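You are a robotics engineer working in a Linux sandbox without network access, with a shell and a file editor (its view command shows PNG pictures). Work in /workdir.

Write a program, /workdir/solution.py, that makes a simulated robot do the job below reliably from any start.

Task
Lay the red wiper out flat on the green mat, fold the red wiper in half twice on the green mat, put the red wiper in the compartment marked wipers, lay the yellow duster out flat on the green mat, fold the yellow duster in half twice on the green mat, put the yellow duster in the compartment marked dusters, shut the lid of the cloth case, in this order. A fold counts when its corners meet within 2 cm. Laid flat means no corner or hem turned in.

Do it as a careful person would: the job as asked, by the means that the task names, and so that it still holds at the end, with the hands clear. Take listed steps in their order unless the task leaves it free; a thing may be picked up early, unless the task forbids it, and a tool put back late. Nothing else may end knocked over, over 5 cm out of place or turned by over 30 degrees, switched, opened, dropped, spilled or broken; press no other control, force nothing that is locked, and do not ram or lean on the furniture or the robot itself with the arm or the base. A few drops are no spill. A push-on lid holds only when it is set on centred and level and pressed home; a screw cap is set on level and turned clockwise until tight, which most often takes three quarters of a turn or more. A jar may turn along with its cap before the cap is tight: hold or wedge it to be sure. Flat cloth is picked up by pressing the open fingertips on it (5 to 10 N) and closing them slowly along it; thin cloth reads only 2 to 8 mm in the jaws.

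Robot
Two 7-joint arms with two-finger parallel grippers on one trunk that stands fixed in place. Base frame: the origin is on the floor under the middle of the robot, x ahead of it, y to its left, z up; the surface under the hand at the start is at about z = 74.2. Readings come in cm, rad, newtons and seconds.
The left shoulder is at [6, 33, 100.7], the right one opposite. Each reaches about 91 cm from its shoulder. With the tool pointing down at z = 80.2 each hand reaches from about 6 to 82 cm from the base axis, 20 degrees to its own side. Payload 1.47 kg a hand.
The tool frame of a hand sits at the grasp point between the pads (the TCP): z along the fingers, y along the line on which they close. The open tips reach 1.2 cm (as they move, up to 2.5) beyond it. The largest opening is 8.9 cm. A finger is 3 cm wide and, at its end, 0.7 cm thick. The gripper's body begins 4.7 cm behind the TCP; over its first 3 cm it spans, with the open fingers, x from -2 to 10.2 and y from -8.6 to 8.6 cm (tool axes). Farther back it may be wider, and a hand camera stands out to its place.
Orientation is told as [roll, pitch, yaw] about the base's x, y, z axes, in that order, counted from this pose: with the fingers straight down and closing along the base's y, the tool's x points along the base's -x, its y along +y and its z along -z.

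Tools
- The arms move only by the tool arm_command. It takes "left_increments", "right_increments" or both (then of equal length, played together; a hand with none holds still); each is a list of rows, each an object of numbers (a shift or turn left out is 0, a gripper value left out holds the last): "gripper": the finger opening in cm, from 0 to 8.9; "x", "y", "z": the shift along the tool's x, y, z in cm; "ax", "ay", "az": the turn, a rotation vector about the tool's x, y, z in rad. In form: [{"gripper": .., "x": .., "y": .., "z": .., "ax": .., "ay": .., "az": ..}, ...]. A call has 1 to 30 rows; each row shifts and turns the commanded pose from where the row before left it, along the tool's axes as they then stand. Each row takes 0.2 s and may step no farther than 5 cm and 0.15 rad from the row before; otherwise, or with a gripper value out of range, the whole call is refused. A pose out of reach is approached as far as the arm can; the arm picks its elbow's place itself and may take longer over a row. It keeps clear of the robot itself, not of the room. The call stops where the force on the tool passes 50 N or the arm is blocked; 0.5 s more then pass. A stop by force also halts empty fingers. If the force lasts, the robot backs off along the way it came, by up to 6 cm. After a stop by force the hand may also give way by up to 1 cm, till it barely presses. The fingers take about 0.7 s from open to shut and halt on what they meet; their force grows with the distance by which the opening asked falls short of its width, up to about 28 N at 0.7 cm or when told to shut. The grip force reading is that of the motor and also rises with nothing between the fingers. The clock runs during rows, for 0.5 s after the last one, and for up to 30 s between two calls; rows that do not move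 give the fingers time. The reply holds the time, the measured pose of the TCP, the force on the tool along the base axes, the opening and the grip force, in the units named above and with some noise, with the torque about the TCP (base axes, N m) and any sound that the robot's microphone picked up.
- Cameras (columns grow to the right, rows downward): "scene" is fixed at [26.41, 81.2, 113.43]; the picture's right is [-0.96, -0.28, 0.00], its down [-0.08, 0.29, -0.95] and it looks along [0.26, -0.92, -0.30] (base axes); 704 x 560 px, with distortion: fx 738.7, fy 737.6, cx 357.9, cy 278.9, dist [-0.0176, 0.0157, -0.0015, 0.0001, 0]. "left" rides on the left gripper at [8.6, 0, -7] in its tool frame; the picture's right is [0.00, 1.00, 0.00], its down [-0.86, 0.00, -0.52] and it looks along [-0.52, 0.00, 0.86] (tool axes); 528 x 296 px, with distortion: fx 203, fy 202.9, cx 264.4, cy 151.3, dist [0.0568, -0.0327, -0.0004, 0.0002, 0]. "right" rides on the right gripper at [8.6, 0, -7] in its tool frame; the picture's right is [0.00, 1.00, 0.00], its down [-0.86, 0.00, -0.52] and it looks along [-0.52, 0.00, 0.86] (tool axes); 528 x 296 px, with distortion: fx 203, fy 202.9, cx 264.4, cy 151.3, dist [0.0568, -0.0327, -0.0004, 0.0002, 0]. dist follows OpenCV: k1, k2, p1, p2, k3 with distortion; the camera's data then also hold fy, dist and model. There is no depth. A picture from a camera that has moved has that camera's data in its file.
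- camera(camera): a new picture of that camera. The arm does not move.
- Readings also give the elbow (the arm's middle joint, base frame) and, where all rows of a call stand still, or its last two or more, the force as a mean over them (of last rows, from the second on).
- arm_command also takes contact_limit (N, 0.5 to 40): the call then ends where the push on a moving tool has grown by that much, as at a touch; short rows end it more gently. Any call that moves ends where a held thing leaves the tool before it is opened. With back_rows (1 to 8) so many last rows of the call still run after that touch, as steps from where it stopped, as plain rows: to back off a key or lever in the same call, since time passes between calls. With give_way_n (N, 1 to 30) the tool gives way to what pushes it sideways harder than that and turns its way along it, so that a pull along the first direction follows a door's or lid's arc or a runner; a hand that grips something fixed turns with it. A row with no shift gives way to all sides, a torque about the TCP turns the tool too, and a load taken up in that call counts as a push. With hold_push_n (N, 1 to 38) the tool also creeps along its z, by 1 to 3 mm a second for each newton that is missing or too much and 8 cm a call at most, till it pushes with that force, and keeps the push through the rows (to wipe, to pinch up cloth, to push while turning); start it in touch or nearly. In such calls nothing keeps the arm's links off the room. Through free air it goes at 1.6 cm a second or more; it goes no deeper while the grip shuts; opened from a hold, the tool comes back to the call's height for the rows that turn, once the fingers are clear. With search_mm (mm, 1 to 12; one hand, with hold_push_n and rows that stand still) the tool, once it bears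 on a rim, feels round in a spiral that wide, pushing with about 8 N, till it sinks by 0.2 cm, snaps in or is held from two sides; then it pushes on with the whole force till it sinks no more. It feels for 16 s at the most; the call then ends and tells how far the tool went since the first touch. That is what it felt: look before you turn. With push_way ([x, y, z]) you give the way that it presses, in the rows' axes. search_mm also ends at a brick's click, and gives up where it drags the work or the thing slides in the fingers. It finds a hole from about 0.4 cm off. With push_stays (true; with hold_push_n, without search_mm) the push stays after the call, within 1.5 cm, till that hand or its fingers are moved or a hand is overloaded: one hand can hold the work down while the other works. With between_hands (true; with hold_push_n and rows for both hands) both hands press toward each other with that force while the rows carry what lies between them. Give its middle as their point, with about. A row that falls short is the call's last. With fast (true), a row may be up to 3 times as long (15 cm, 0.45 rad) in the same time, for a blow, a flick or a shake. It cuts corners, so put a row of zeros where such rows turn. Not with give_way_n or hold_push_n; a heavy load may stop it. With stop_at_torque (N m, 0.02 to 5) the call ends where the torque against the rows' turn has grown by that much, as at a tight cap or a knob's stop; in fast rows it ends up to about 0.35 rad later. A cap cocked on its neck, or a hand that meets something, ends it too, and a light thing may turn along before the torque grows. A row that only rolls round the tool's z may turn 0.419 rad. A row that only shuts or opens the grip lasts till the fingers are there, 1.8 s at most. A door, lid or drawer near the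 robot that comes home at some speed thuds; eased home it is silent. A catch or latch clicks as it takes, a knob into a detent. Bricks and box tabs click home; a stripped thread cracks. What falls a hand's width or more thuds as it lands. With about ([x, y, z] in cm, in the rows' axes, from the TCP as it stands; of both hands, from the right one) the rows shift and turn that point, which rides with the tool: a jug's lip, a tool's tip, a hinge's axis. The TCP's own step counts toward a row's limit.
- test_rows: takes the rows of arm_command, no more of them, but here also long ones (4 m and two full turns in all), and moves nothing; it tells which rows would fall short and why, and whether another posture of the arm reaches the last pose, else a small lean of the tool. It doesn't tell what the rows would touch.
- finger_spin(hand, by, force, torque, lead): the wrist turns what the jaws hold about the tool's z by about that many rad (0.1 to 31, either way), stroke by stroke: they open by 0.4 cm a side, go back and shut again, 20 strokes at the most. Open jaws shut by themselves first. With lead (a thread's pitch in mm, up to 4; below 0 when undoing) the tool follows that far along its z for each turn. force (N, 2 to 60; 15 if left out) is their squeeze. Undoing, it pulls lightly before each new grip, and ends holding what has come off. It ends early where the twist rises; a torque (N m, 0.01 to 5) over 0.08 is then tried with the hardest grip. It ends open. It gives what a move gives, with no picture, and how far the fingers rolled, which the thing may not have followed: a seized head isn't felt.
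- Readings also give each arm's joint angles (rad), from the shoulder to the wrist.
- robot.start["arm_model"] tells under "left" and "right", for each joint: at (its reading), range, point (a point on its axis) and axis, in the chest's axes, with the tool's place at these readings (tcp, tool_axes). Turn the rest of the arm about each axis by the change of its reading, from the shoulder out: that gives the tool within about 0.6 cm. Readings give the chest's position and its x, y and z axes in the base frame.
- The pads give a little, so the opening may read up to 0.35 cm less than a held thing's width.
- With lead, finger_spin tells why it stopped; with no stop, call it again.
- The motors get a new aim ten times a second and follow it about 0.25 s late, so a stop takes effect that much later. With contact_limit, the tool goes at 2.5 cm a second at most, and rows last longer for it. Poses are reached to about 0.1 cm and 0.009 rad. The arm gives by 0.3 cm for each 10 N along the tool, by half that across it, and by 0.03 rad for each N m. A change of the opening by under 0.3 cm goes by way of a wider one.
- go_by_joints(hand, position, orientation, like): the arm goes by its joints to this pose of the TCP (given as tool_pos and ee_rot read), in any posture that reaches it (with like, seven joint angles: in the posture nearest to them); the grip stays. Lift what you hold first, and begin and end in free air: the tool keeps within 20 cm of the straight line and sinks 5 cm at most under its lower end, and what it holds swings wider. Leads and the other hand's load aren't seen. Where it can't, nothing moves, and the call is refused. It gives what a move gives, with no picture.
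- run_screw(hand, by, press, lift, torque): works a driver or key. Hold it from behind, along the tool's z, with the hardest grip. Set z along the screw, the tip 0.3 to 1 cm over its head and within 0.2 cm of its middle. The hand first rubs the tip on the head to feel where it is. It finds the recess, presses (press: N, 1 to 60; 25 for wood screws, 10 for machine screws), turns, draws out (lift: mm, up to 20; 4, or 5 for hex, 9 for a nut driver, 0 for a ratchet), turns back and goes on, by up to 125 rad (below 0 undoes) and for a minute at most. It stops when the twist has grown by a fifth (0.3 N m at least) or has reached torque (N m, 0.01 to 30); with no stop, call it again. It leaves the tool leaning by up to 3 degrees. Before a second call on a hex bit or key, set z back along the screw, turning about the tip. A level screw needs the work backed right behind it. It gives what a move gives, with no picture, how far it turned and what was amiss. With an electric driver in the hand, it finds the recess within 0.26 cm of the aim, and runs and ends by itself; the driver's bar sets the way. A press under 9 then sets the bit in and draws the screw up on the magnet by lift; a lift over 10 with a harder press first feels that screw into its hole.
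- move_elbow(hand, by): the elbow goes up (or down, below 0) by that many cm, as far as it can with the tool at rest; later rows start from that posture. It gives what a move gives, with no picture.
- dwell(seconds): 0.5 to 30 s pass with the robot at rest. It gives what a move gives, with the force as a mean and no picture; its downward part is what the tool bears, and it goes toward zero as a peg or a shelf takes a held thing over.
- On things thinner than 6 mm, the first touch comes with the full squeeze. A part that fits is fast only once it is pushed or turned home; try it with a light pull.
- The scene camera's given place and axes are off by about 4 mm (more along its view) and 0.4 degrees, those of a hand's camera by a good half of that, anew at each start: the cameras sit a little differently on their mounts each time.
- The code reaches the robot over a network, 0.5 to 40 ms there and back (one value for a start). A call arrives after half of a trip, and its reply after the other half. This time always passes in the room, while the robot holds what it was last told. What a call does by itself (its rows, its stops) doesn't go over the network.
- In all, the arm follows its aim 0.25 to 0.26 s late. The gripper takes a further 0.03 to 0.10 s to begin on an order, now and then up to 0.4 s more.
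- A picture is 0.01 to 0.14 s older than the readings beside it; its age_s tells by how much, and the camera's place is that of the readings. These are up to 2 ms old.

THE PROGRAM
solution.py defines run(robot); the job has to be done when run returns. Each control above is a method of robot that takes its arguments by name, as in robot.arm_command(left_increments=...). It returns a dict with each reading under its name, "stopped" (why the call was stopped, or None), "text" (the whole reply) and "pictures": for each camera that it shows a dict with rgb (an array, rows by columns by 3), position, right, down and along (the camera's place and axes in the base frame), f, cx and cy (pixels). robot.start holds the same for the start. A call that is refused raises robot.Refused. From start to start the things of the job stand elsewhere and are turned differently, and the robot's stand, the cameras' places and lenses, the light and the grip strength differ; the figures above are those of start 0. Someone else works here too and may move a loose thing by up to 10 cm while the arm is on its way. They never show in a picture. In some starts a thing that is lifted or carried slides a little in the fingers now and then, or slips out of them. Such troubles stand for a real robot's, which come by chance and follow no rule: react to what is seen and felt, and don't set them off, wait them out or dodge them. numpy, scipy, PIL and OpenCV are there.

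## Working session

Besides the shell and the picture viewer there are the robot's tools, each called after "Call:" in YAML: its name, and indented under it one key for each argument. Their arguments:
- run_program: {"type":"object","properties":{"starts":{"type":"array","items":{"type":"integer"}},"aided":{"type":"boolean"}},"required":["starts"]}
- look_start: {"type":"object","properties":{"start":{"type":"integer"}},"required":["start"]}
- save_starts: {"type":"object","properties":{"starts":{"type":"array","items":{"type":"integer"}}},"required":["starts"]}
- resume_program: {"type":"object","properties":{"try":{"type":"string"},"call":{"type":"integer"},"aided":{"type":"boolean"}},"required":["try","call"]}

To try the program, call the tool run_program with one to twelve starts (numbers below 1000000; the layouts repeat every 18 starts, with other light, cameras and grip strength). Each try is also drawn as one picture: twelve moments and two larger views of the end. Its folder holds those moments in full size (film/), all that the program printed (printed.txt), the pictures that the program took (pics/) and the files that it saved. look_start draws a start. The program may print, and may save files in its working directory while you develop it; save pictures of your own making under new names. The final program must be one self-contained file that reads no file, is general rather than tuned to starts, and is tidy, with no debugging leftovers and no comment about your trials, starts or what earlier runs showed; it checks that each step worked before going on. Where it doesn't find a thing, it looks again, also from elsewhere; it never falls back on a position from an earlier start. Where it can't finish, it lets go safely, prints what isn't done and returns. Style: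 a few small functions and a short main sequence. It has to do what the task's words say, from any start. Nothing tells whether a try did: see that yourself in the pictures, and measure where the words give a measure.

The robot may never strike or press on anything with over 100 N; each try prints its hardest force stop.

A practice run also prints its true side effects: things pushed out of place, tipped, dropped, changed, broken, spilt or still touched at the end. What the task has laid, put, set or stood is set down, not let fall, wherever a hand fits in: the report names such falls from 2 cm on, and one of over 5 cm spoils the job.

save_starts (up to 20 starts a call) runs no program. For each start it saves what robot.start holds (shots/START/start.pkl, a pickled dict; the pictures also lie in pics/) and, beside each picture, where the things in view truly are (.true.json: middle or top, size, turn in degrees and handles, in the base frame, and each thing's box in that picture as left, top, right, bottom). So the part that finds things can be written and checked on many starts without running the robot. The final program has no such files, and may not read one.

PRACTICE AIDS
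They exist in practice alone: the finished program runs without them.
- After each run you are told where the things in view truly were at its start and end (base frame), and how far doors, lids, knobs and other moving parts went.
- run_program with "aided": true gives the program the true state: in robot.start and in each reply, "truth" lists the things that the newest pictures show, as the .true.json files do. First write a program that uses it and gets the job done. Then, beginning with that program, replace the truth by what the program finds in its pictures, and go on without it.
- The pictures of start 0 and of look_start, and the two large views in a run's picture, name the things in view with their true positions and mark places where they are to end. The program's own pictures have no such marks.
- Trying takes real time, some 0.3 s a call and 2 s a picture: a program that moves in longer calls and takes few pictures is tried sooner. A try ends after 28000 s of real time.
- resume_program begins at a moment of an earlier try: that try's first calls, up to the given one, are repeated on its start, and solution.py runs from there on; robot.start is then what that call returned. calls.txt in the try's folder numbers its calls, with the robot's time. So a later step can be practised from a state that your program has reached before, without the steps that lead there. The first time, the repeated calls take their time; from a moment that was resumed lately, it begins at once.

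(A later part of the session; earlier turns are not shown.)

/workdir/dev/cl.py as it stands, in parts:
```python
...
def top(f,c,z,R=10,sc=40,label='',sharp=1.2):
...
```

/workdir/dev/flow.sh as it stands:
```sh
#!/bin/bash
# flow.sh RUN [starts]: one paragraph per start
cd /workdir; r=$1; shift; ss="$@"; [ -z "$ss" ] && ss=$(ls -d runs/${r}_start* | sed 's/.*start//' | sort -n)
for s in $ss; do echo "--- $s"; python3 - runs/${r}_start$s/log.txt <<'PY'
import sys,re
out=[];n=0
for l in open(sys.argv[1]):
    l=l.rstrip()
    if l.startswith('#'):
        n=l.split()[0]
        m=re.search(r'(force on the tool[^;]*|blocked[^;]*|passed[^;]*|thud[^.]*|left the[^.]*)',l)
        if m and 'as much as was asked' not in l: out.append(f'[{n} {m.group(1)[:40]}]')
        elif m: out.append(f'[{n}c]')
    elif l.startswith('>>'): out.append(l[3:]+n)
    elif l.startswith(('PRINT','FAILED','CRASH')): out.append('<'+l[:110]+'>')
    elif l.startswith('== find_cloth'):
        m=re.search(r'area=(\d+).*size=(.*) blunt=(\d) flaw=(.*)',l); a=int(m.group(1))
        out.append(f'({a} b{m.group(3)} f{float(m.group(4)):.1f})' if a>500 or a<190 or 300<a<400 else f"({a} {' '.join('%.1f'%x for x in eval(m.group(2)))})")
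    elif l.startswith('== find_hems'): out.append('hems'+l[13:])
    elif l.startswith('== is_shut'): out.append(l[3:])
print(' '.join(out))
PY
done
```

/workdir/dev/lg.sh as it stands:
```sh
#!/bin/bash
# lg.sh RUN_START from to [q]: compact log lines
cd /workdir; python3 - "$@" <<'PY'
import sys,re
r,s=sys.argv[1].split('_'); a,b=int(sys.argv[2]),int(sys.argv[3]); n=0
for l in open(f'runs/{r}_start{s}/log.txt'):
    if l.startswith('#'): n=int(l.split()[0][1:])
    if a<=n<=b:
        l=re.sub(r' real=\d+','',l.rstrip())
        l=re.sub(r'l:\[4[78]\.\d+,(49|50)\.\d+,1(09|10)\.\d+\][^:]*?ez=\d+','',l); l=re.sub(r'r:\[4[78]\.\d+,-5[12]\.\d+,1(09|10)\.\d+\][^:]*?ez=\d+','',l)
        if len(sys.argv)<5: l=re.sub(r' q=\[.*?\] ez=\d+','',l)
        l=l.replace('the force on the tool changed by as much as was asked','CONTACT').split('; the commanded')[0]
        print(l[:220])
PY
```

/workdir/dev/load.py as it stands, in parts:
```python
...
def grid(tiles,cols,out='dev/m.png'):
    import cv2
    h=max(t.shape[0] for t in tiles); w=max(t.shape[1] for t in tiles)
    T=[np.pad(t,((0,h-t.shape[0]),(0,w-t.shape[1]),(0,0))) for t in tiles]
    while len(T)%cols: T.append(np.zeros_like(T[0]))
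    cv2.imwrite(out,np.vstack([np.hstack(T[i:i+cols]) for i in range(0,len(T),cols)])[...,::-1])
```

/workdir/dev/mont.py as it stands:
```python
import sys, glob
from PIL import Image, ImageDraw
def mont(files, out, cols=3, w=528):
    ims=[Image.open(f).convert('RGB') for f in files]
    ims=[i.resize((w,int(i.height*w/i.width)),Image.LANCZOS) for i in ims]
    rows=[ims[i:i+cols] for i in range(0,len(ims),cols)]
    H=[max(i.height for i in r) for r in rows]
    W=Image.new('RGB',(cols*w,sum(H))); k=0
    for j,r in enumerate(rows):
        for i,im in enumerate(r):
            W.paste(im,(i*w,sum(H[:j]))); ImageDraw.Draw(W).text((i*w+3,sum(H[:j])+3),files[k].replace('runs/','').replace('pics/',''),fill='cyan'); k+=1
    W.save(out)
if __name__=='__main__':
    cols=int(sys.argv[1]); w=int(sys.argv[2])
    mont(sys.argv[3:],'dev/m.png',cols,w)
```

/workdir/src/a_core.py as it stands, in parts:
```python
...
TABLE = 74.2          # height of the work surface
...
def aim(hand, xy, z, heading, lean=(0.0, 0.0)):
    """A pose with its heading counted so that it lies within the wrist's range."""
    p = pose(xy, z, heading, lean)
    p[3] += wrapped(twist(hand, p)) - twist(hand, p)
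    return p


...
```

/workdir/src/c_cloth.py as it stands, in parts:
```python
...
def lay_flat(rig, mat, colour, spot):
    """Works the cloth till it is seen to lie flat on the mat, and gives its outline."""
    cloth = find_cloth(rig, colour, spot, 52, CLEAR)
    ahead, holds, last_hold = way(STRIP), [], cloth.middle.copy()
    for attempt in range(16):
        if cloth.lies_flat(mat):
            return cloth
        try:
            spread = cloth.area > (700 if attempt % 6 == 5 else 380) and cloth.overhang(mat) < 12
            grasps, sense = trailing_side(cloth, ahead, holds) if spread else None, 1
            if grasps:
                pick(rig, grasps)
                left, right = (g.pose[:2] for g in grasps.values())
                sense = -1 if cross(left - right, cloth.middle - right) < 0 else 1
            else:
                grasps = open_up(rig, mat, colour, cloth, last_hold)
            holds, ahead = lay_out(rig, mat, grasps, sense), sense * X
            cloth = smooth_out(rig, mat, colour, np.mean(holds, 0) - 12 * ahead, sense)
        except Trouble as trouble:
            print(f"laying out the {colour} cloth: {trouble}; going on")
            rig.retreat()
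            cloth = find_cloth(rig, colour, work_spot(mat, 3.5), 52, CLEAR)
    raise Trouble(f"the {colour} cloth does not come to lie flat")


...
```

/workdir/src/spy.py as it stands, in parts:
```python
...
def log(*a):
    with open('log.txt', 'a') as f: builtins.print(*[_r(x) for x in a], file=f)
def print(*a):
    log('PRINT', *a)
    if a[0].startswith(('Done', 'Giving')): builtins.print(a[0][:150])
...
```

View /workdir/dev/m1.png

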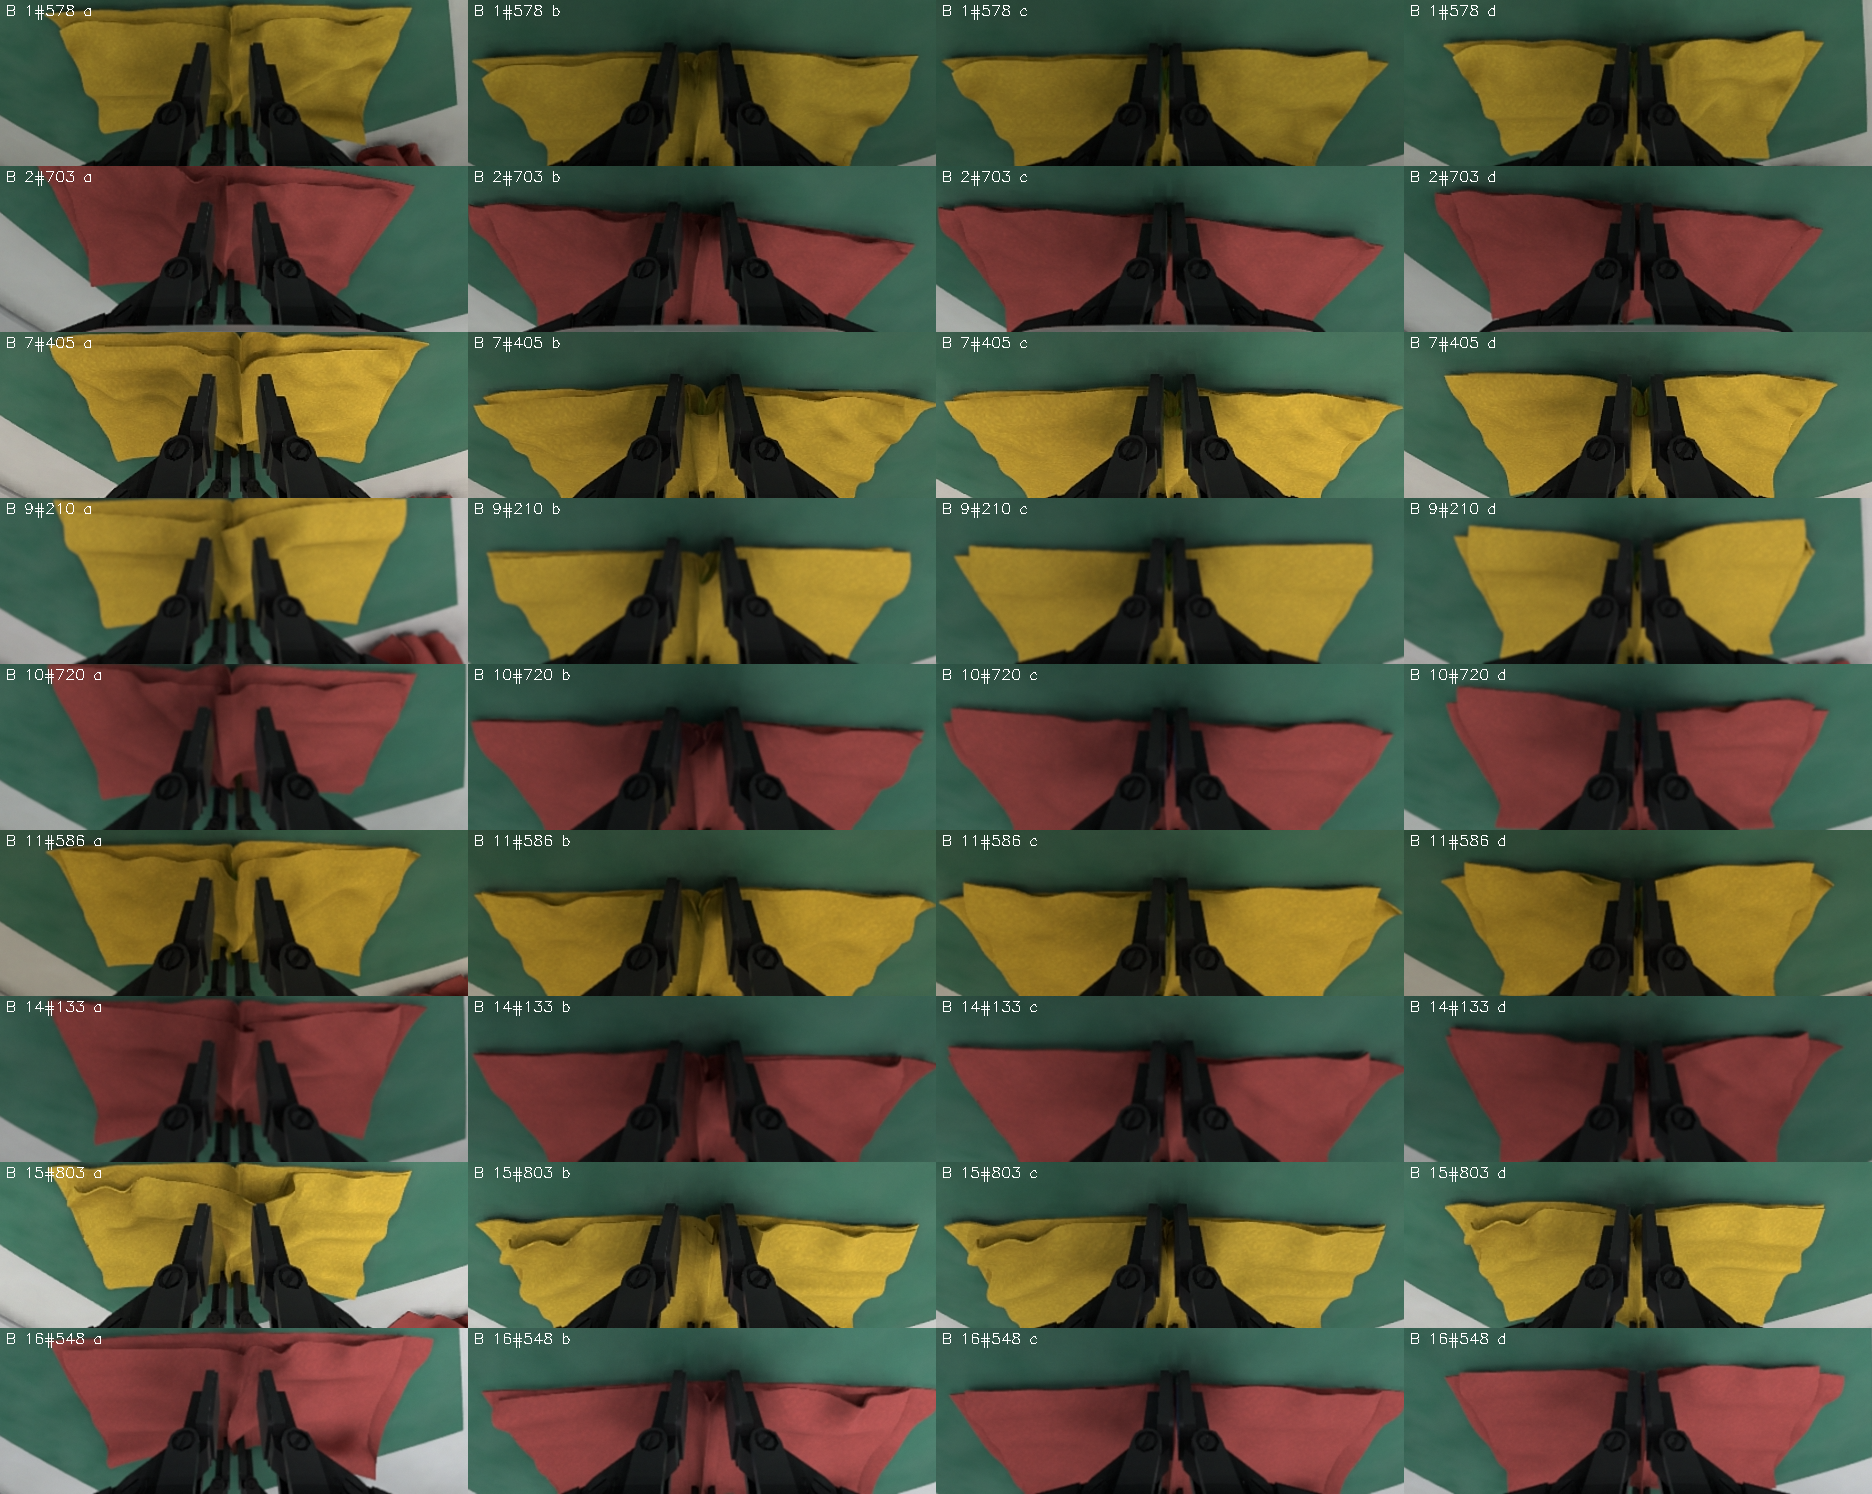

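View /workdir/dev/m.png

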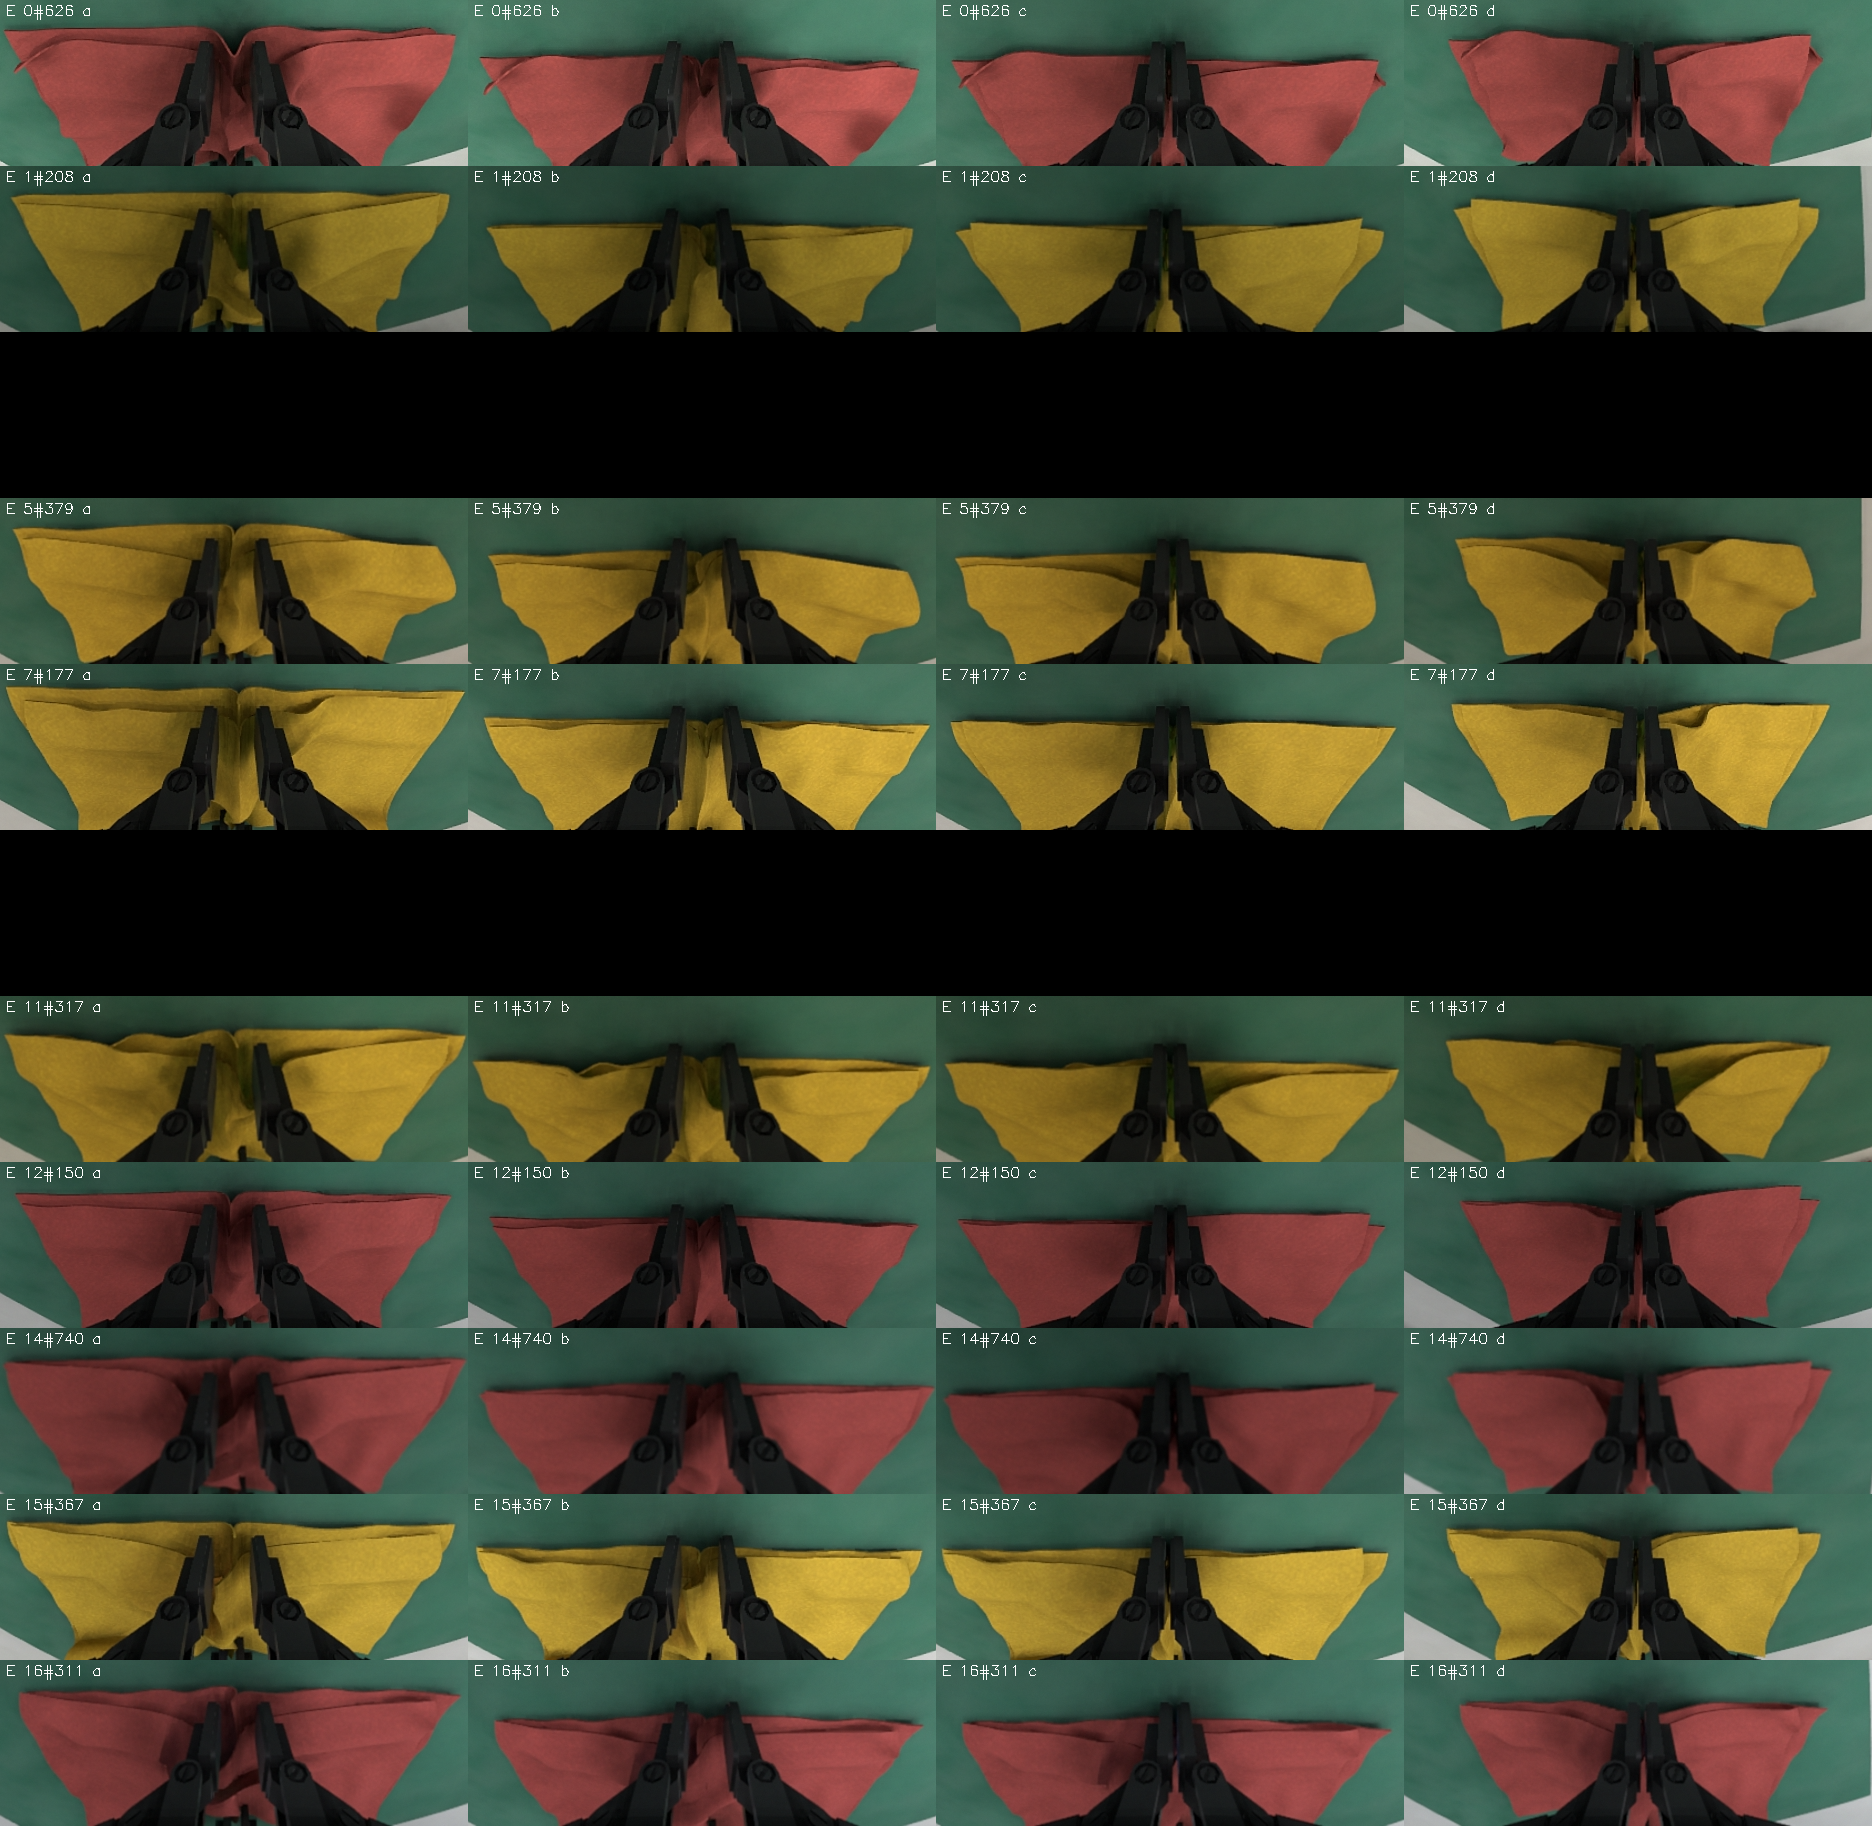

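```bash
cd /workdir
F() { dev/flow.sh 025 $1 | sed 's/fold_down#[0-9]* //g; s/\[#[0-9]*c\] //g; s/laying out the [a-z]* cloth: //g; s/; going on//g; s/PRINT //g; s/lay_out/L/g; s/a move was stopped (stopped //g; s/force on the tool passed its limit//g'; }; F 5 | cut -c900-1900; F 9 | cut -c1-1500; F 14 | cut -c900-2300; grep -h "passed its limit" runs/025_start{2,11}/log.txt | grep '^#' | cut -c1-330; grep -h -m3 "passed its limit" runs/025_start{5,14}/log.txt | grep '^#' | cut -c1-330
```

```text
05, 0.0] hems[0.15, 1.85] (235 16.0 15.5 15.0 15.3) lay_flat#410 (239 15.7 15.7 15.2 15.4) open_up#414 L#430 (373 b1 f18.8) open_up#438 L#455 (422 10.8 34.3 1.7 13.8) L#469 (660 b3 f7.5) L#485 (812 b3 f2.8) drag-x7#493 (870 b1 f0.6) iron#501 (872 b0 f0.7) fold_first#509 [#513 left the tool; the commanded pose is now] <FAILED in row 6 (right hand): the held thing left the tool; the commanded pose is > lay_flat#516 (865 b0 f0.6) fold_first#519 (448 13.9 15.0 30.6 29.9) <FAILED the corners of the first fold do not meet> lay_flat#534 (447 14.0 15.0 30.5 29.8) fold_first#536 <FAILED the left arm fell short> [#540 blocked (hand on the other arm)] lay_flat#542 (446 14.0 15.0 30.5 29.8) fold_first#545 <FAILED the left arm fell short> [#549 blocked (hand on the other arm)] [#551 blocked (hand on the other arm)] lay_flat#551 <FAILED the left arm fell short> lay_flat#554 (446 14.0 15.1 30.4 29.8) fold_first#557 <FAILED the left arm fell short> [#560  at 50] [#561  at 53] lay_flat#563 (446 13.9 15.
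--- 9
carry_case#9 calibrate#21 lay_flat#27 (255 7.4 13.6 18.6 22.5) open_up#30 L#47 (632 b1 f10.2) L#61 (790 b1 f2.8) drag+x7#69 (862 b1 f0.5) iron#77 (863 b1 f0.5) L#91 (766 b0 f3.8) drag-x9#99 (862 b1 f0.5) iron#107 (865 b1 f0.4) L#121 (800 b0 f2.7) drag+x7#129 (872 b1 f0.1) iron#137 (871 b1 f0.2) L#151 (760 b0 f4.2) drag-x10#159 (861 b1 f0.5) iron#167 (864 b1 f0.6) L#181 (800 b0 f2.6) drag+x7#189 (863 b0 f0.5) fold_first#197 (445 14.9 14.9 30.1 29.8) fold_secondB#210 hems[0.1, 0.0] hems[0.55, 1.25] hems[0.55, 1.98] (224 15.7 15.9 14.7 14.2) lay_flat#246 (234 15.2 16.3 15.1 14.7) open_up#248 <the cloth offers no second hold> (245 14.2 13.5 14.2 13.5) open_up#264 L#280 (359 b4 f19.2) open_up#288 <the cloth offers no second hold> (246 21.2 22.9 9.0 12.0) open_up#304 L#321 (283 16.3 16.3 22.0 19.5) open_up#330 fetch#330 <the cloth was out of the left hand's reach> (201 10.9 19.4 19.4 10.9) open_up#342 L#359 <the left arm fell short> <FAILED the left arm fell short> lay_flat#375 <FAILED the left arm fell short> lay_flat#380 <FAILED the left arm fell short> lay_flat#385 <FAILED the left arm fell short> lay_flat#390 <FAILED the left arm fell short> lay_flat#395 <FAILED the left arm fell short> lay_flat#400 <FAILED the left arm fell short> lay_flat#405 <FAILED the left arm fell short> lay_flat#410 <FAILED the left arm fell short> lay_flat#415 <FAILED the left arm fell short> lay_flat#420 <FAILED the left arm fell short> lay_flat#425 <FAILED the left arm fell short> lay_flat#430 <FAILED

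 (841 b0 f1.3) drag-x4#370 (857 b0 f0.6) fold_first#378 (441 14.7 14.8 30.0 29.5) fold_secondD#391 hems[-0.05, 0.0] hems[0.45, 1.48] [#402 left the tool; the commanded pose is now] <FAILED in row 7 (right hand): the held thing left the tool; the commanded pose is > lay_flat#405 (420 14.8 14.7 28.7 28.8) fold_first#408 <FAILED the left arm fell short> [#412  at 50] [#414  at 51] lay_flat#414 <FAILED the left arm fell short> [#418 blocked (hand on the other arm)] lay_flat#420 <FAILED the left arm fell short> lay_flat#424 (419 14.8 14.7 28.8 28.7) fold_first#427 <FAILED the left arm fell short> lay_flat#432 (419 14.8 14.7 28.7 28.8) fold_first#435 <FAILED the left arm fell short> [#438  at 50] [#439  at 50] lay_flat#441 <FAILED the left arm fell short> lay_flat#446 (420 14.8 14.7 28.8 28.8) fold_first#449 <FAILED the left arm fell short> lay_flat#454 (420 14.8 14.7 28.7 28.8) fold_first#457 <FAILED the left arm fell short> lay_flat#463 <FAILED the left arm fell short> lay_flat#467 (420 14.8 14.7 28.7 28.8) fold_first#470 <FAILED the left arm fell short> lay_flat#475 (419 14.8 14.7 28.7 28.8) fold_first#478 <FAILED the left arm fell short> lay_flat#484 <FAILED the left arm fell short> lay_flat#488 (419 14.8 14.7 28.7 28.8) fold_first#491 <FAILED the left arm fell short> lay_flat#496 (419 14.7 14.6 28.7 28.8) fold_first#499 <FAILED the left arm fell short> lay_flat#505 <FAILED the le
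#217 t=516.4 real=1800  r:[48.19,-2.43,77.15] f=[-1.2,-1.7,-1.2] w=2.17 q=[-0.1,0.7,0.7,1.9,-0.4,0.8,-0.7] ez=122 stopped in row 30 (right hand): the force on the tool passed its limit at 57 N (the readings are from after th
#265 t=612.5 real=2162  r:[46.6,-8.18,84.46] f=[-2.0,-1.0,0.2] w=4.34 q=[0.8,0.2,-0.2,2.2,0.1,0.7,2.6] ez=129 stopped in row 2 (right hand): the force on the tool passed its limit at 50 N (the readings are from after the
#266 t=613.6 real=2163  l:[52.61,4.81,86.88] f=[1.3,2.2,-0.6] w=4.35 q=[0.4,0.4,0.2,1.8,-0.2,1.1,-1.4] ez=125 stopped in row 4 (right hand): the force on the tool passed its limit at 53 N (the readings are from after the left hand out of reach, approached as far as the arm can: row 3 (row 3: the arm would meet the other arm; sho
#268 t=617.1 real=2167  l:[54.28,3.02,95.55] f=[2.6,1.8,-0.9] w=4.35 q=[-0.1,0.6,0.9,1.5,-0.5,1.3,-1.1] ez=124 stopped in row 5 (right hand): the force on the tool passed its limit at 56 N (the readings are from after the left hand out of reach, approached as far as the arm can: row 5 (row 5: the arm would meet the other arm; sh
#560 t=1292.5 real=3970  l:[58.58,-4.4,88.55] f=[0.9,0.5,-0.4] w=4.36 q=[0.3,0.7,0.5,1.4,-0.3,1.1,-1.4] ez=120 stopped in row 3 (right hand): the force on the tool passed its limit at 50 N (the readings are from after the left hand out of reach, approached as far as the arm can: row 2 (row 2: the arm would meet the other arm; sh
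#561 t=1293.8 real=3971  r:[50.1,-16.85,89.13] f=[1.3,0.0,0.3] w=4.36 q=[0.3,0.1,0.0,2.1,0.0,1.0,2.5] ez=129 stopped in row 4 (left hand): the force on the tool passed its limit at 53 N (the readings are from after the 
#567 t=1313.3 real=3985  l:[58.74,-3.79,87.75] f=[-0.3,0.2,-0.5] w=4.36 q=[0.2,0.8,0.6,1.3,-0.4,1.2,-1.3] ez=119 r:[51.6,-15.26,82.57] f=[-0.5,-0.3,0.0] w=4.39 q=[0.2,0.3,0.1,2.2,0.0,0.7,2.5] ez=128 stopped in row 21 (right hand): the force on the tool passed its limit at 50 N (the readings are from after th
#412 t=908.6 real=2982  l:[52.69,5.08,93.03] f=[1.3,1.6,-1.2] w=4.45 q=[0.6,0.4,-0.0,1.6,-0.1,1.3,-1.4] ez=126 stopped in row 5 (right hand): the force on the tool passed its limit at 50 N (the readings are from after the left hand out of reach, approached as far as the arm can: row 4 (row 4: the arm would meet the other arm; sh
#414 t=911.5 real=2985  l:[53.63,4.25,96.93] f=[0.4,1.0,-1.0] w=4.45 q=[0.1,0.5,0.6,1.5,-0.4,1.4,-1.3] ez=125 stopped in row 5 (left hand): the force on the tool passed its limit at 51 N (the readings are from after the  left hand out of reach, approached as far as the arm can: row 4 (row 4: the arm would meet the other arm; sho
#438 t=966.6 real=3034  r:[47.61,-7.21,87.64] f=[-1.2,-1.3,0.5] w=4.38 q=[0.4,0.2,0.2,2.1,-0.0,0.8,2.7] ez=129 stopped in row 3 (left hand): the force on the tool passed its limit at 50 N (the readings are from after the 
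```

```bash
cd /workdir; dev/lg.sh 025_9 352 381 q | cut -c1-330; grep -m1 '^#373' runs/025_start9/log.txt | cut -c200-700; echo; dev/lg.sh 025_2 211 219 q
```

```text
#352 pic pics/402_right.png [47.62, -13.83, 110.63, 3.14, 0.34, -0.0] 8.82
#353 t=795.2  r:[44.85,-1.25,85.6] f=[-0.2,-0.1,-0.5] w=4.45 q=[0.3,0.3,0.4,2.1,-0.1,0.8,-2.8] ez=128
#354 t=796.1  r:[44.81,-1.29,83.06] f=[-0.9,-0.6,-0.8] w=4.45 q=[0.3,0.3,0.4,2.1,-0.2,0.8,-2.8] ez=127
#355 t=797.2  r:[44.93,-1.2,78.4] f=[0.0,0.5,-0.3] w=4.45 q=[0.3,0.4,0.3,2.1,-0.2,0.7,-2.8] ez=125
#356 t=798.3  r:[44.84,-1.26,77.03] f=[-0.5,0.2,0.4] w=4.45 q=[0.3,0.4,0.3,2.1,-0.2,0.6,-2.8] ez=125
#357 t=801.8  r:[45.79,-2.54,76.9] f=[-1.8,6.1,9.0] w=0.81 q=[0.3,0.4,0.3,2.1,-0.2,0.6,-2.8] ez=125
#358 t=802.5  r:[45.79,-2.55,76.9] f=[-2.2,5.2,9.3] w=0.81 q=[0.3,0.4,0.3,2.1,-0.2,0.6,-2.8] ez=125
#359 t=803.6  r:[45.89,-3.18,78.8] f=[0.3,-0.5,-1.2] w=0.37 q=[0.3,0.4,0.4,2.1,-0.2,0.7,-2.8] ez=126
>> lay_out
#360 t=808.0  l:[39.02,1.41,110.67] f=[-0.5,0.0,-0.4] w=0.44 q=[0.6,-0.1,0.2,1.7,0.0,1.5,0.9] ez=130 r:[38.83,-20.87,110.75] f=[0.0,1.2,0.2] w=0.37 q=[-1.5,0.8,2.3,2.0,-0.5,1.7,-2.7] ez=124
#361 t=809.6  l:[38.98,2.94,110.74] f=[0.4,-3.3,0.9] w=0.49 q=[0.6,-0.1,0.2,1.8,0.0,1.5,0.8] ez=131 r:[38.91,-22.49,110.76] f=[-1.2,2.9,-0.4] w=0.41 q=[-1.5,0.8,2.3,2.0,-0.5,1.7,-2.7] ez=124 stopped in row 5 (left hand):
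#362 t=812.9  l:[70.04,2.27,77.65] f=[0.2,-2.9,1.7] w=0.49 q=[0.4,1.1,0.1,0.8,-0.1,1.2,0.6] ez=108 r:[69.99,-22.49,77.52] f=[-0.2,2.3,1.9] w=0.41 q=[-0.4,1.1,1.0,1.3,-1.0,1.2,-2.8] ez=110
#363 t=817.0  l:[70.35,-0.38,76.34] f=[0.6,1.2,2.9] w=6.07 q=[0.5,1.4,0.1,0.5,-0.1,1.3,0.6] ez=102 r:[69.09,-19.96,76.32] f=[-0.4,-2.7,3.0] w=6.07 q=[-0.4,1.1,1.0,1.3,-1.0,1.2,-2.8] ez=110
#364 t=818.1  l:[70.19,-0.65,84.13] f=[-1.1,0.9,-0.6] w=5.98 q=[0.5,1.5,0.1,0.0,-0.1,1.6,0.6] ez=98 r:[69.01,-19.83,84.21] f=[-0.1,0.4,-0.3] w=5.96 q=[-0.4,1.0,1.1,1.3,-0.9,1.3,-2.8] ez=114
#365 t=819.8  l:[70.53,-0.62,87.5] f=[-0.1,0.6,0.3] w=5.98 q=[0.5,1.5,0.1,-0.1,-0.1,1.6,0.6] ez=98 r:[69.06,-19.77,88.16] f=[0.3,0.3,0.1] w=5.96 q=[-0.4,1.0,1.1,1.3,-0.8,1.3,-2.8] ez=115  left hand out of reach, approach
PRINT laying out the yellow cloth: the left arm fell short; going on
#366 t=820.5  l:[70.52,-0.63,87.5] f=[-0.2,-0.6,0.2] w=5.98 q=[0.5,1.5,0.1,-0.1,-0.1,1.6,0.6] ez=98 r:[69.07,-19.77,88.17] f=[0.7,0.3,-0.2] w=5.96 q=[-0.4,1.0,1.1,1.3,-0.8,1.3,-2.8] ez=115
#367 t=827.0  
#368 t=827.7  
#369 t=829.9 go_by_joints 
#370 t=830.7  l:[70.55,-0.68,88.72] f=[-0.3,-0.3,0.1] w=5.98 q=[0.5,1.4,0.1,-0.0,-0.1,1.6,0.6] ez=99  left hand out of reach, approached as far as the arm can: row 1 (row 1: joint 4 at its end (1 is at the shoulder); sho
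#371 t=832.1  l:[70.34,-0.71,89.79] f=[0.0,-0.8,-0.2] w=5.98 q=[0.5,1.4,0.1,-0.1,-0.1,1.6,0.6] ez=99  left hand out of reach, approached as far as the arm can: row 1 (row 1: joint 4 at its end (1 is at the shoulder); sho
#372 t=833.0  l:[70.45,-0.75,90.84] f=[-0.4,-0.5,0.0] w=5.98 q=[0.5,1.4,0.1,-0.1,-0.1,1.6,0.6] ez=99 r:[48.2,-52.28,111.53] f=[-0.4,-0.1,0.2] w=5.96 q=[-0.2,-0.0,-0.2,1.7,-0.0,1.5,-0.4] ez=130  left hand out of reach, ap
FAILED the left arm fell short
#373 t=833.7  l:[70.44,-0.75,90.79] f=[0.4,0.9,-0.4] w=5.98 q=[0.5,1.4,0.1,-0.1,-0.1,1.6,0.6] ez=99 r:[48.2,-52.28,111.55] f=[-0.4,0.8,0.9] w=5.96 q=[-0.2,-0.0,-0.2,1.7,-0.0,1.5,-0.4] ez=130
#374 t=834.7  l:[70.61,-0.88,92.88] f=[0.9,-0.4,-0.1] w=5.98 q=[0.5,1.4,0.1,-0.1,-0.1,1.6,0.6] ez=101  left hand out of reach, approached as far as the arm can: row 1 (row 1: joint 4 at its end (1 is at the shoulder); sh
#375 t=835.5  l:[69.99,-0.94,94.7] f=[0.6,0.3,0.3] w=5.98 q=[0.5,1.4,0.1,-0.1,-0.1,1.7,0.6] ez=101  left hand out of reach, approached as far as the arm can: row 1 (row 1: joint 4 at its end (1 is at the shoulder); short
>> lay_flat
#376 t=836.4  l:[70.13,-0.98,96.67] f=[-0.6,-0.1,0.5] w=5.98 q=[0.5,1.3,0.1,-0.1,-0.1,1.7,0.6] ez=102 r:[48.24,-52.32,112.8] f=[0.4,-0.6,-0.6] w=5.96 q=[-0.2,-0.0,-0.2,1.6,-0.0,1.6,-0.4] ez=130  left hand out of reach, a
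FAILED the left arm fell short
#377 t=837.1  l:[70.12,-1.0,96.6] f=[0.6,-0.2,-0.5] w=5.98 q=[0.5,1.3,0.1,-0.1,-0.1,1.7,0.6] ez=102 r:[48.24,-52.31,112.8] f=[1.0,-0.6,0.3] w=5.96 q=[-0.2,-0.0,-0.2,1.6,-0.0,1.6,-0.4] ez=130
#378 t=838.2  
#379 t=839.0  l:[70.31,-1.13,99.09] f=[-0.6,-0.5,0.1] w=5.98 q=[0.5,1.3,0.1,-0.1,-0.1,1.7,0.6] ez=103  left hand out of reach, approached as far as the arm can: row 1 (row 1: joint 4 at its end (1 is at the shoulder); sh
#380 t=839.9  l:[69.79,-1.1,99.98] f=[0.5,0.2,0.5] w=5.98 q=[0.5,1.3,0.1,-0.1,-0.1,1.7,0.6] ez=104  left hand out of reach, approached as far as the arm can: row 1 (row 1: joint 4 at its end (1 is at the shoulder); short
>> lay_flat
#381 t=841.4  l:[69.96,-1.12,102.05] f=[0.4,1.6,-0.2] w=5.98 q=[0.5,1.3,0.0,-0.1,-0.1,1.7,0.6] ez=104 r:[48.01,-51.99,112.34] f=[0.5,0.7,0.4] w=5.96 q=[-0.2,-0.0,-0.2,1.6,-0.0,1.5,-0.4] ez=131  left hand out of reach, ap
FAILED the left arm fell short
0 

#211 t=495.2  l:[50.93,11.77,80.43] f=[-0.5,0.5,0.1] w=4.36 q=[0.1,0.3,0.3,2.1,-0.2,0.7,1.6] ez=127 r:[43.55,-0.22,80.73] f=[-1.3,0.3,0.2] w=4.39 q=[0.6,0.3,0.1,2.1,-0.0,0.7,2.7] ez=127
#212 t=496.2  l:[50.78,11.82,78.71] f=[0.5,-0.4,0.3] w=4.36 q=[0.1,0.4,0.3,2.1,-0.2,0.6,1.6] ez=126 r:[43.64,-0.02,78.71] f=[0.2,0.5,0.2] w=4.39 q=[0.7,0.4,0.1,2.1,-0.0,0.7,2.7] ez=126
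#213 t=497.4  l:[50.73,11.81,77.11] f=[0.2,0.4,0.9] w=4.36 q=[0.1,0.4,0.3,2.1,-0.2,0.6,1.6] ez=126 r:[43.46,-0.06,77.05] f=[-0.1,0.3,-0.2] w=4.39 q=[0.6,0.4,0.1,2.1,-0.0,0.6,2.7] ez=125
#214 t=507.7  l:[50.99,11.65,76.88] f=[1.6,-0.4,8.3] w=0.75 q=[0.1,0.4,0.3,2.1,-0.2,0.6,1.6] ez=125 r:[43.75,0.1,76.84] f=[2.3,-0.5,8.4] w=0.41 q=[0.7,0.4,0.1,2.1,-0.1,0.6,2.7] ez=125
#215 t=508.5  r:[43.57,0.02,76.92] f=[1.7,3.0,2.1] w=0.31 q=[0.7,0.4,0.1,2.1,-0.0,0.6,2.7] ez=125
#216 t=510.0  r:[43.57,0.04,76.95] f=[0.7,0.0,1.0] w=2.17 q=[0.7,0.4,0.1,2.1,-0.0,0.6,2.7] ez=125
#217 t=516.4  r:[48.19,-2.43,77.15] f=[-1.2,-1.7,-1.2] w=2.17 q=[-0.1,0.7,0.7,1.9,-0.4,0.8,-0.7] ez=122 stopped in row 30 (right hand): the force on the tool passed its limit at 57 N (the readings are from after th
FAILED a move was stopped (stopped in row 30 (right hand): the force on the tool passed its limit at 57 N (the readings are from after the stop) (hand on the other arm)
#218 t=517.1  l:[49.1,11.89,77.25] f=[-3.2,2.7,8.0] w=0.33 q=[0.1,0.3,0.3,2.3,-0.3,0.4,1.6] ez=127
#219 t=518.6  l:[49.1,11.91,77.25] f=[-0.2,0.4,0.1] w=2.48 q=[0.1,0.3,0.3,2.3,-0.3,0.4,1.6] ez=127 r:[48.35,-2.47,77.28] f=[-0.1,0.2,0.7] w=2.53 q=[-0.1,0.6,0.7,1.9,-0.4,0.8,-0.8] ez=122
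```

```bash
cd /workdir; python3 dev/mont.py 2 704 $(ls runs/025_start9/film/* | tail -3 | head -2) $(ls runs/025_start9/pics/*.png | tail -2); ls runs/025_start9/film | head -20
```

```text
00_0s.png
01_77s.png
02_129s.png
03_273s.png
04_426s.png
05_752s.png
06_928s.png
07_1266s.png
08_1556s.png
09_2120s.png
10_2474s.png
11_2821s.png
```

View /workdir/dev/m.png

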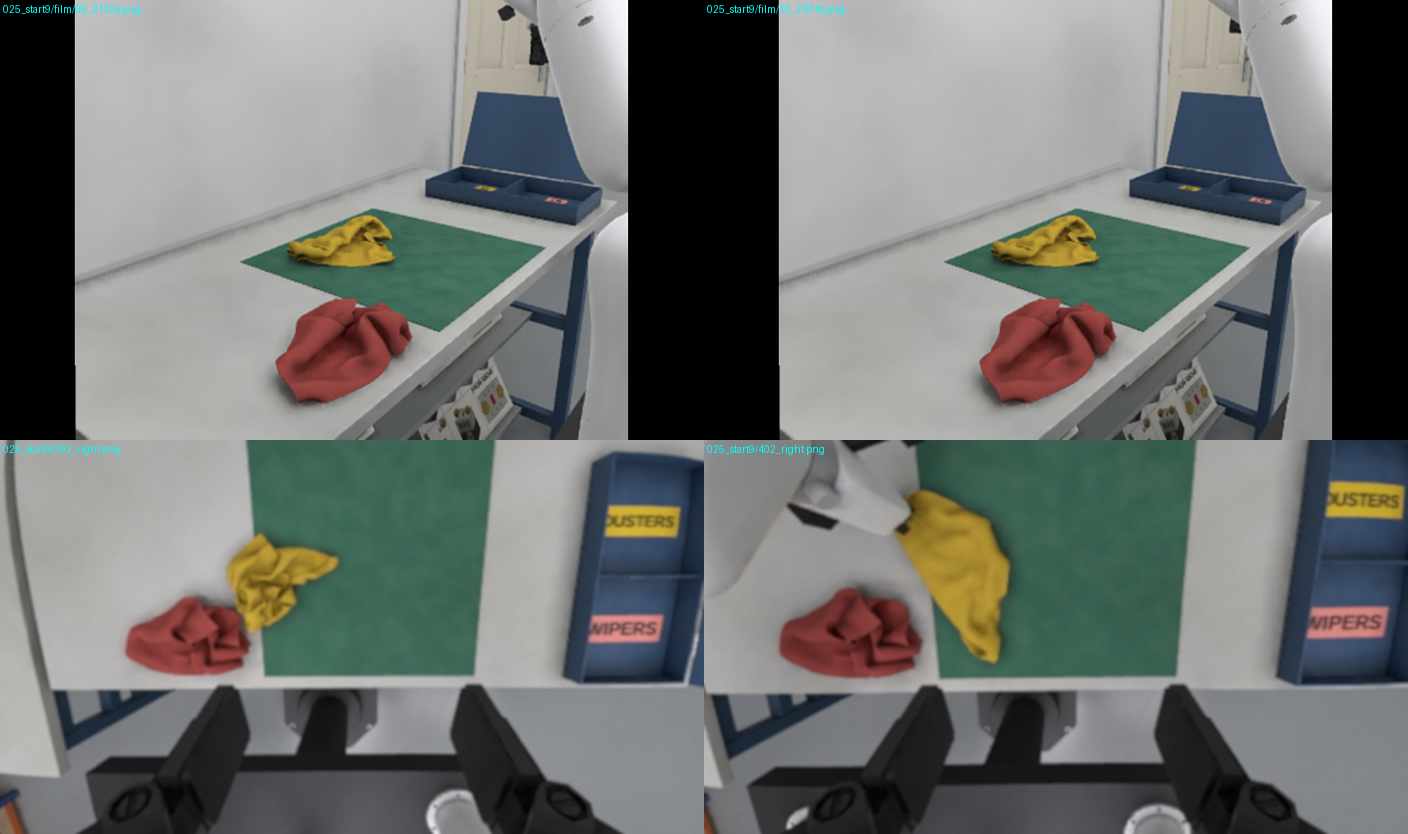

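```bash
cd /workdir
cat > dev/st.py <<'E'
# st.py RUN: statistics of the flattening steps
import sys,re,glob,collections
for d in sorted(glob.glob(f'/workdir/runs/{sys.argv[1]}_*'),key=lambda d:int(d.split('start')[1])):
    out=[];t=0;cur=None
    for l in open(d+'/log.txt'):
        m=re.match(r'#\d+ t=([\d.]+)',l)
        if m: t=float(m.group(1))
        if l.startswith('>> lay_flat'): cur=[t,'']
        elif cur:
            if l.startswith('>> fold_first'):
                if cur[1]: out.append(f'{cur[1]}={t-cur[0]:.0f}')
                cur=None
            elif l.startswith('>>'): cur[1]+={'open':'O','lay_':'L','drag':l[8:9],'iron':'i','fetc':'F'}.get(l[3:7],'')
            elif l.startswith('PRINT'): cur[1]+='2' if 'second hold' in l else 's' if 'held thing' in l else 'n' if 'no cloth' in l else '!'
    print(d.split('start')[1],*out,(cur[1]+'...') if cur and cur[1] else '')
E
python3 dev/st.py 025
cat > dev/kites.py <<'E'
import sys,glob; A=sys.argv[1:]
exec(open('/workdir/dev/cl.py').read().split("if __name__")[0]); exec(open('/workdir/src/b_case.py').read()); exec(open('/workdir/src/c_cloth.py').read())
K=[]
for d in sorted(glob.glob(f'/workdir/runs/{A[0]}_*'),key=lambda d:int(d.split('start')[1])):
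    st=d.split('start')[1]; cur=None; col=('red','yellow')[int(st)%2]
    for l in open(d+'/log.txt'):
        m=re.match(r'#(\d+) pic (\S+)',l)
        if m: n,pic=m.groups()
        m2=re.search(r' l:(\[.*?\])',l)
        if m2: lp=eval(m2.group(1))
        if l.startswith('== find_cloth') and K and K[-1]['after'] is None and K[-1]['st']==st and K[-1]['pic']: K[-1]['after']=int(re.search(r'area=(\d+)',l).group(1)); K[-1]['apic']=f'{d}/{pic}'
        if l.startswith('== find_cloth'): area=int(re.search(r'area=(\d+)',l).group(1)); bp=f'{d}/{pic}'
        if l.startswith('>> open_up'): cur=dict(st=st,col=col,pic=None,after=None,res='?',before=area,bpic=bp); K.append(cur)
        elif cur and m and cur['pic'] is None: cur.update(pic=f'{d}/{pic}',n=n,lp=lp)
        elif cur and l.startswith('PRINT'): cur['res']='2' if 'second hold' in l else 'x'; cur=None
        elif cur and l.startswith('>> lay_out'): cur['res']='L'; cur=None
if __name__=='__main__':
    tiles=[]
    for k in K:
        if k['pic'] and k['res']==A[1] and (len(A)<3 or eval(A[2],{},k)):
            c=np.array(k['lp'][:2])-[11,10]; t=top(k['pic'],c,TABLE+.3,22,5,f"{k['st']}#{k['n']} {k['before']}>{k['after']}"); tiles.append(t)
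    print(len(K),collections.Counter(k['res'] for k in K) if (collections:=__import__('collections')) else 0); grid(tiles[:36],9,'/workdir/dev/m.png')
E
python3 dev/kites.py 025 2
```

```text
0 OLLO2O2O2OLOLsLxyxyxi=491 OLLLxxyyiLx=269 OLO2OLLxxxxiLxi=349 OLOF!O2OLO...
1 OLLx=110 OLxyyLx=153 OLLx=121 OLO2OLOLOLOLLLsLLx=514 OLLLLLxyxysLxyxyi=396 
2 OLOLLxy=189 Lx=56 Lx=51 OLLxyxyLxyx=246 OLOLOLOLLO2O2OLOLLxyxyxyyiiLxi=735 
5 OLLx=110 OLLLOLLxyxLx=314 OLLxi=140 OLOLLLxi=224 
7 OLLOLLLxxLx=312 OLLxyx=143 O2OLxLx=178 OLLLxyxyx=234 O2O2O2O2OLOLLxyxyxyxyiLx=500 
9 OLLxiLxiLxiLxiLx=384 
10 OLOLLLxyx=235 OLO2O2OLOLOLsLxyx=413 O2OLLLxyxyx=259 Lx=55 O2OLLxyx=174 
11 OLLxiLx=190 OLOLLxyx=210 Lxy=82 OLLxii=159 O2O2OLLxiLx=258 O2O2O2O2OLOLL...
12 OLLnLLx=222 OLOLLxyxyxyxyLxyxx=415 
14 OLLLxyii=206 OLLxyxyx=168 OLLLxxyx=186 Lxyx=88 OLLx=107 O2O2OLsLxxyxxyi...
15 OLLLxyxxi=214 OLLx=108 LLLxyyiLxi=237 O2O2O2O2OLOLLxyx=355 OLOLLxyxyLxxyssLxi=440 
16 OLLx=108 O2OnOLOLOF!OLOLLx=410 OLLx=109 OLLxxxiLx=228 O2OLLLxyyLxyyLxyxyxyx=445 
134 Counter({'L': 87, '2': 41, 'x': 5, '?': 1})
```

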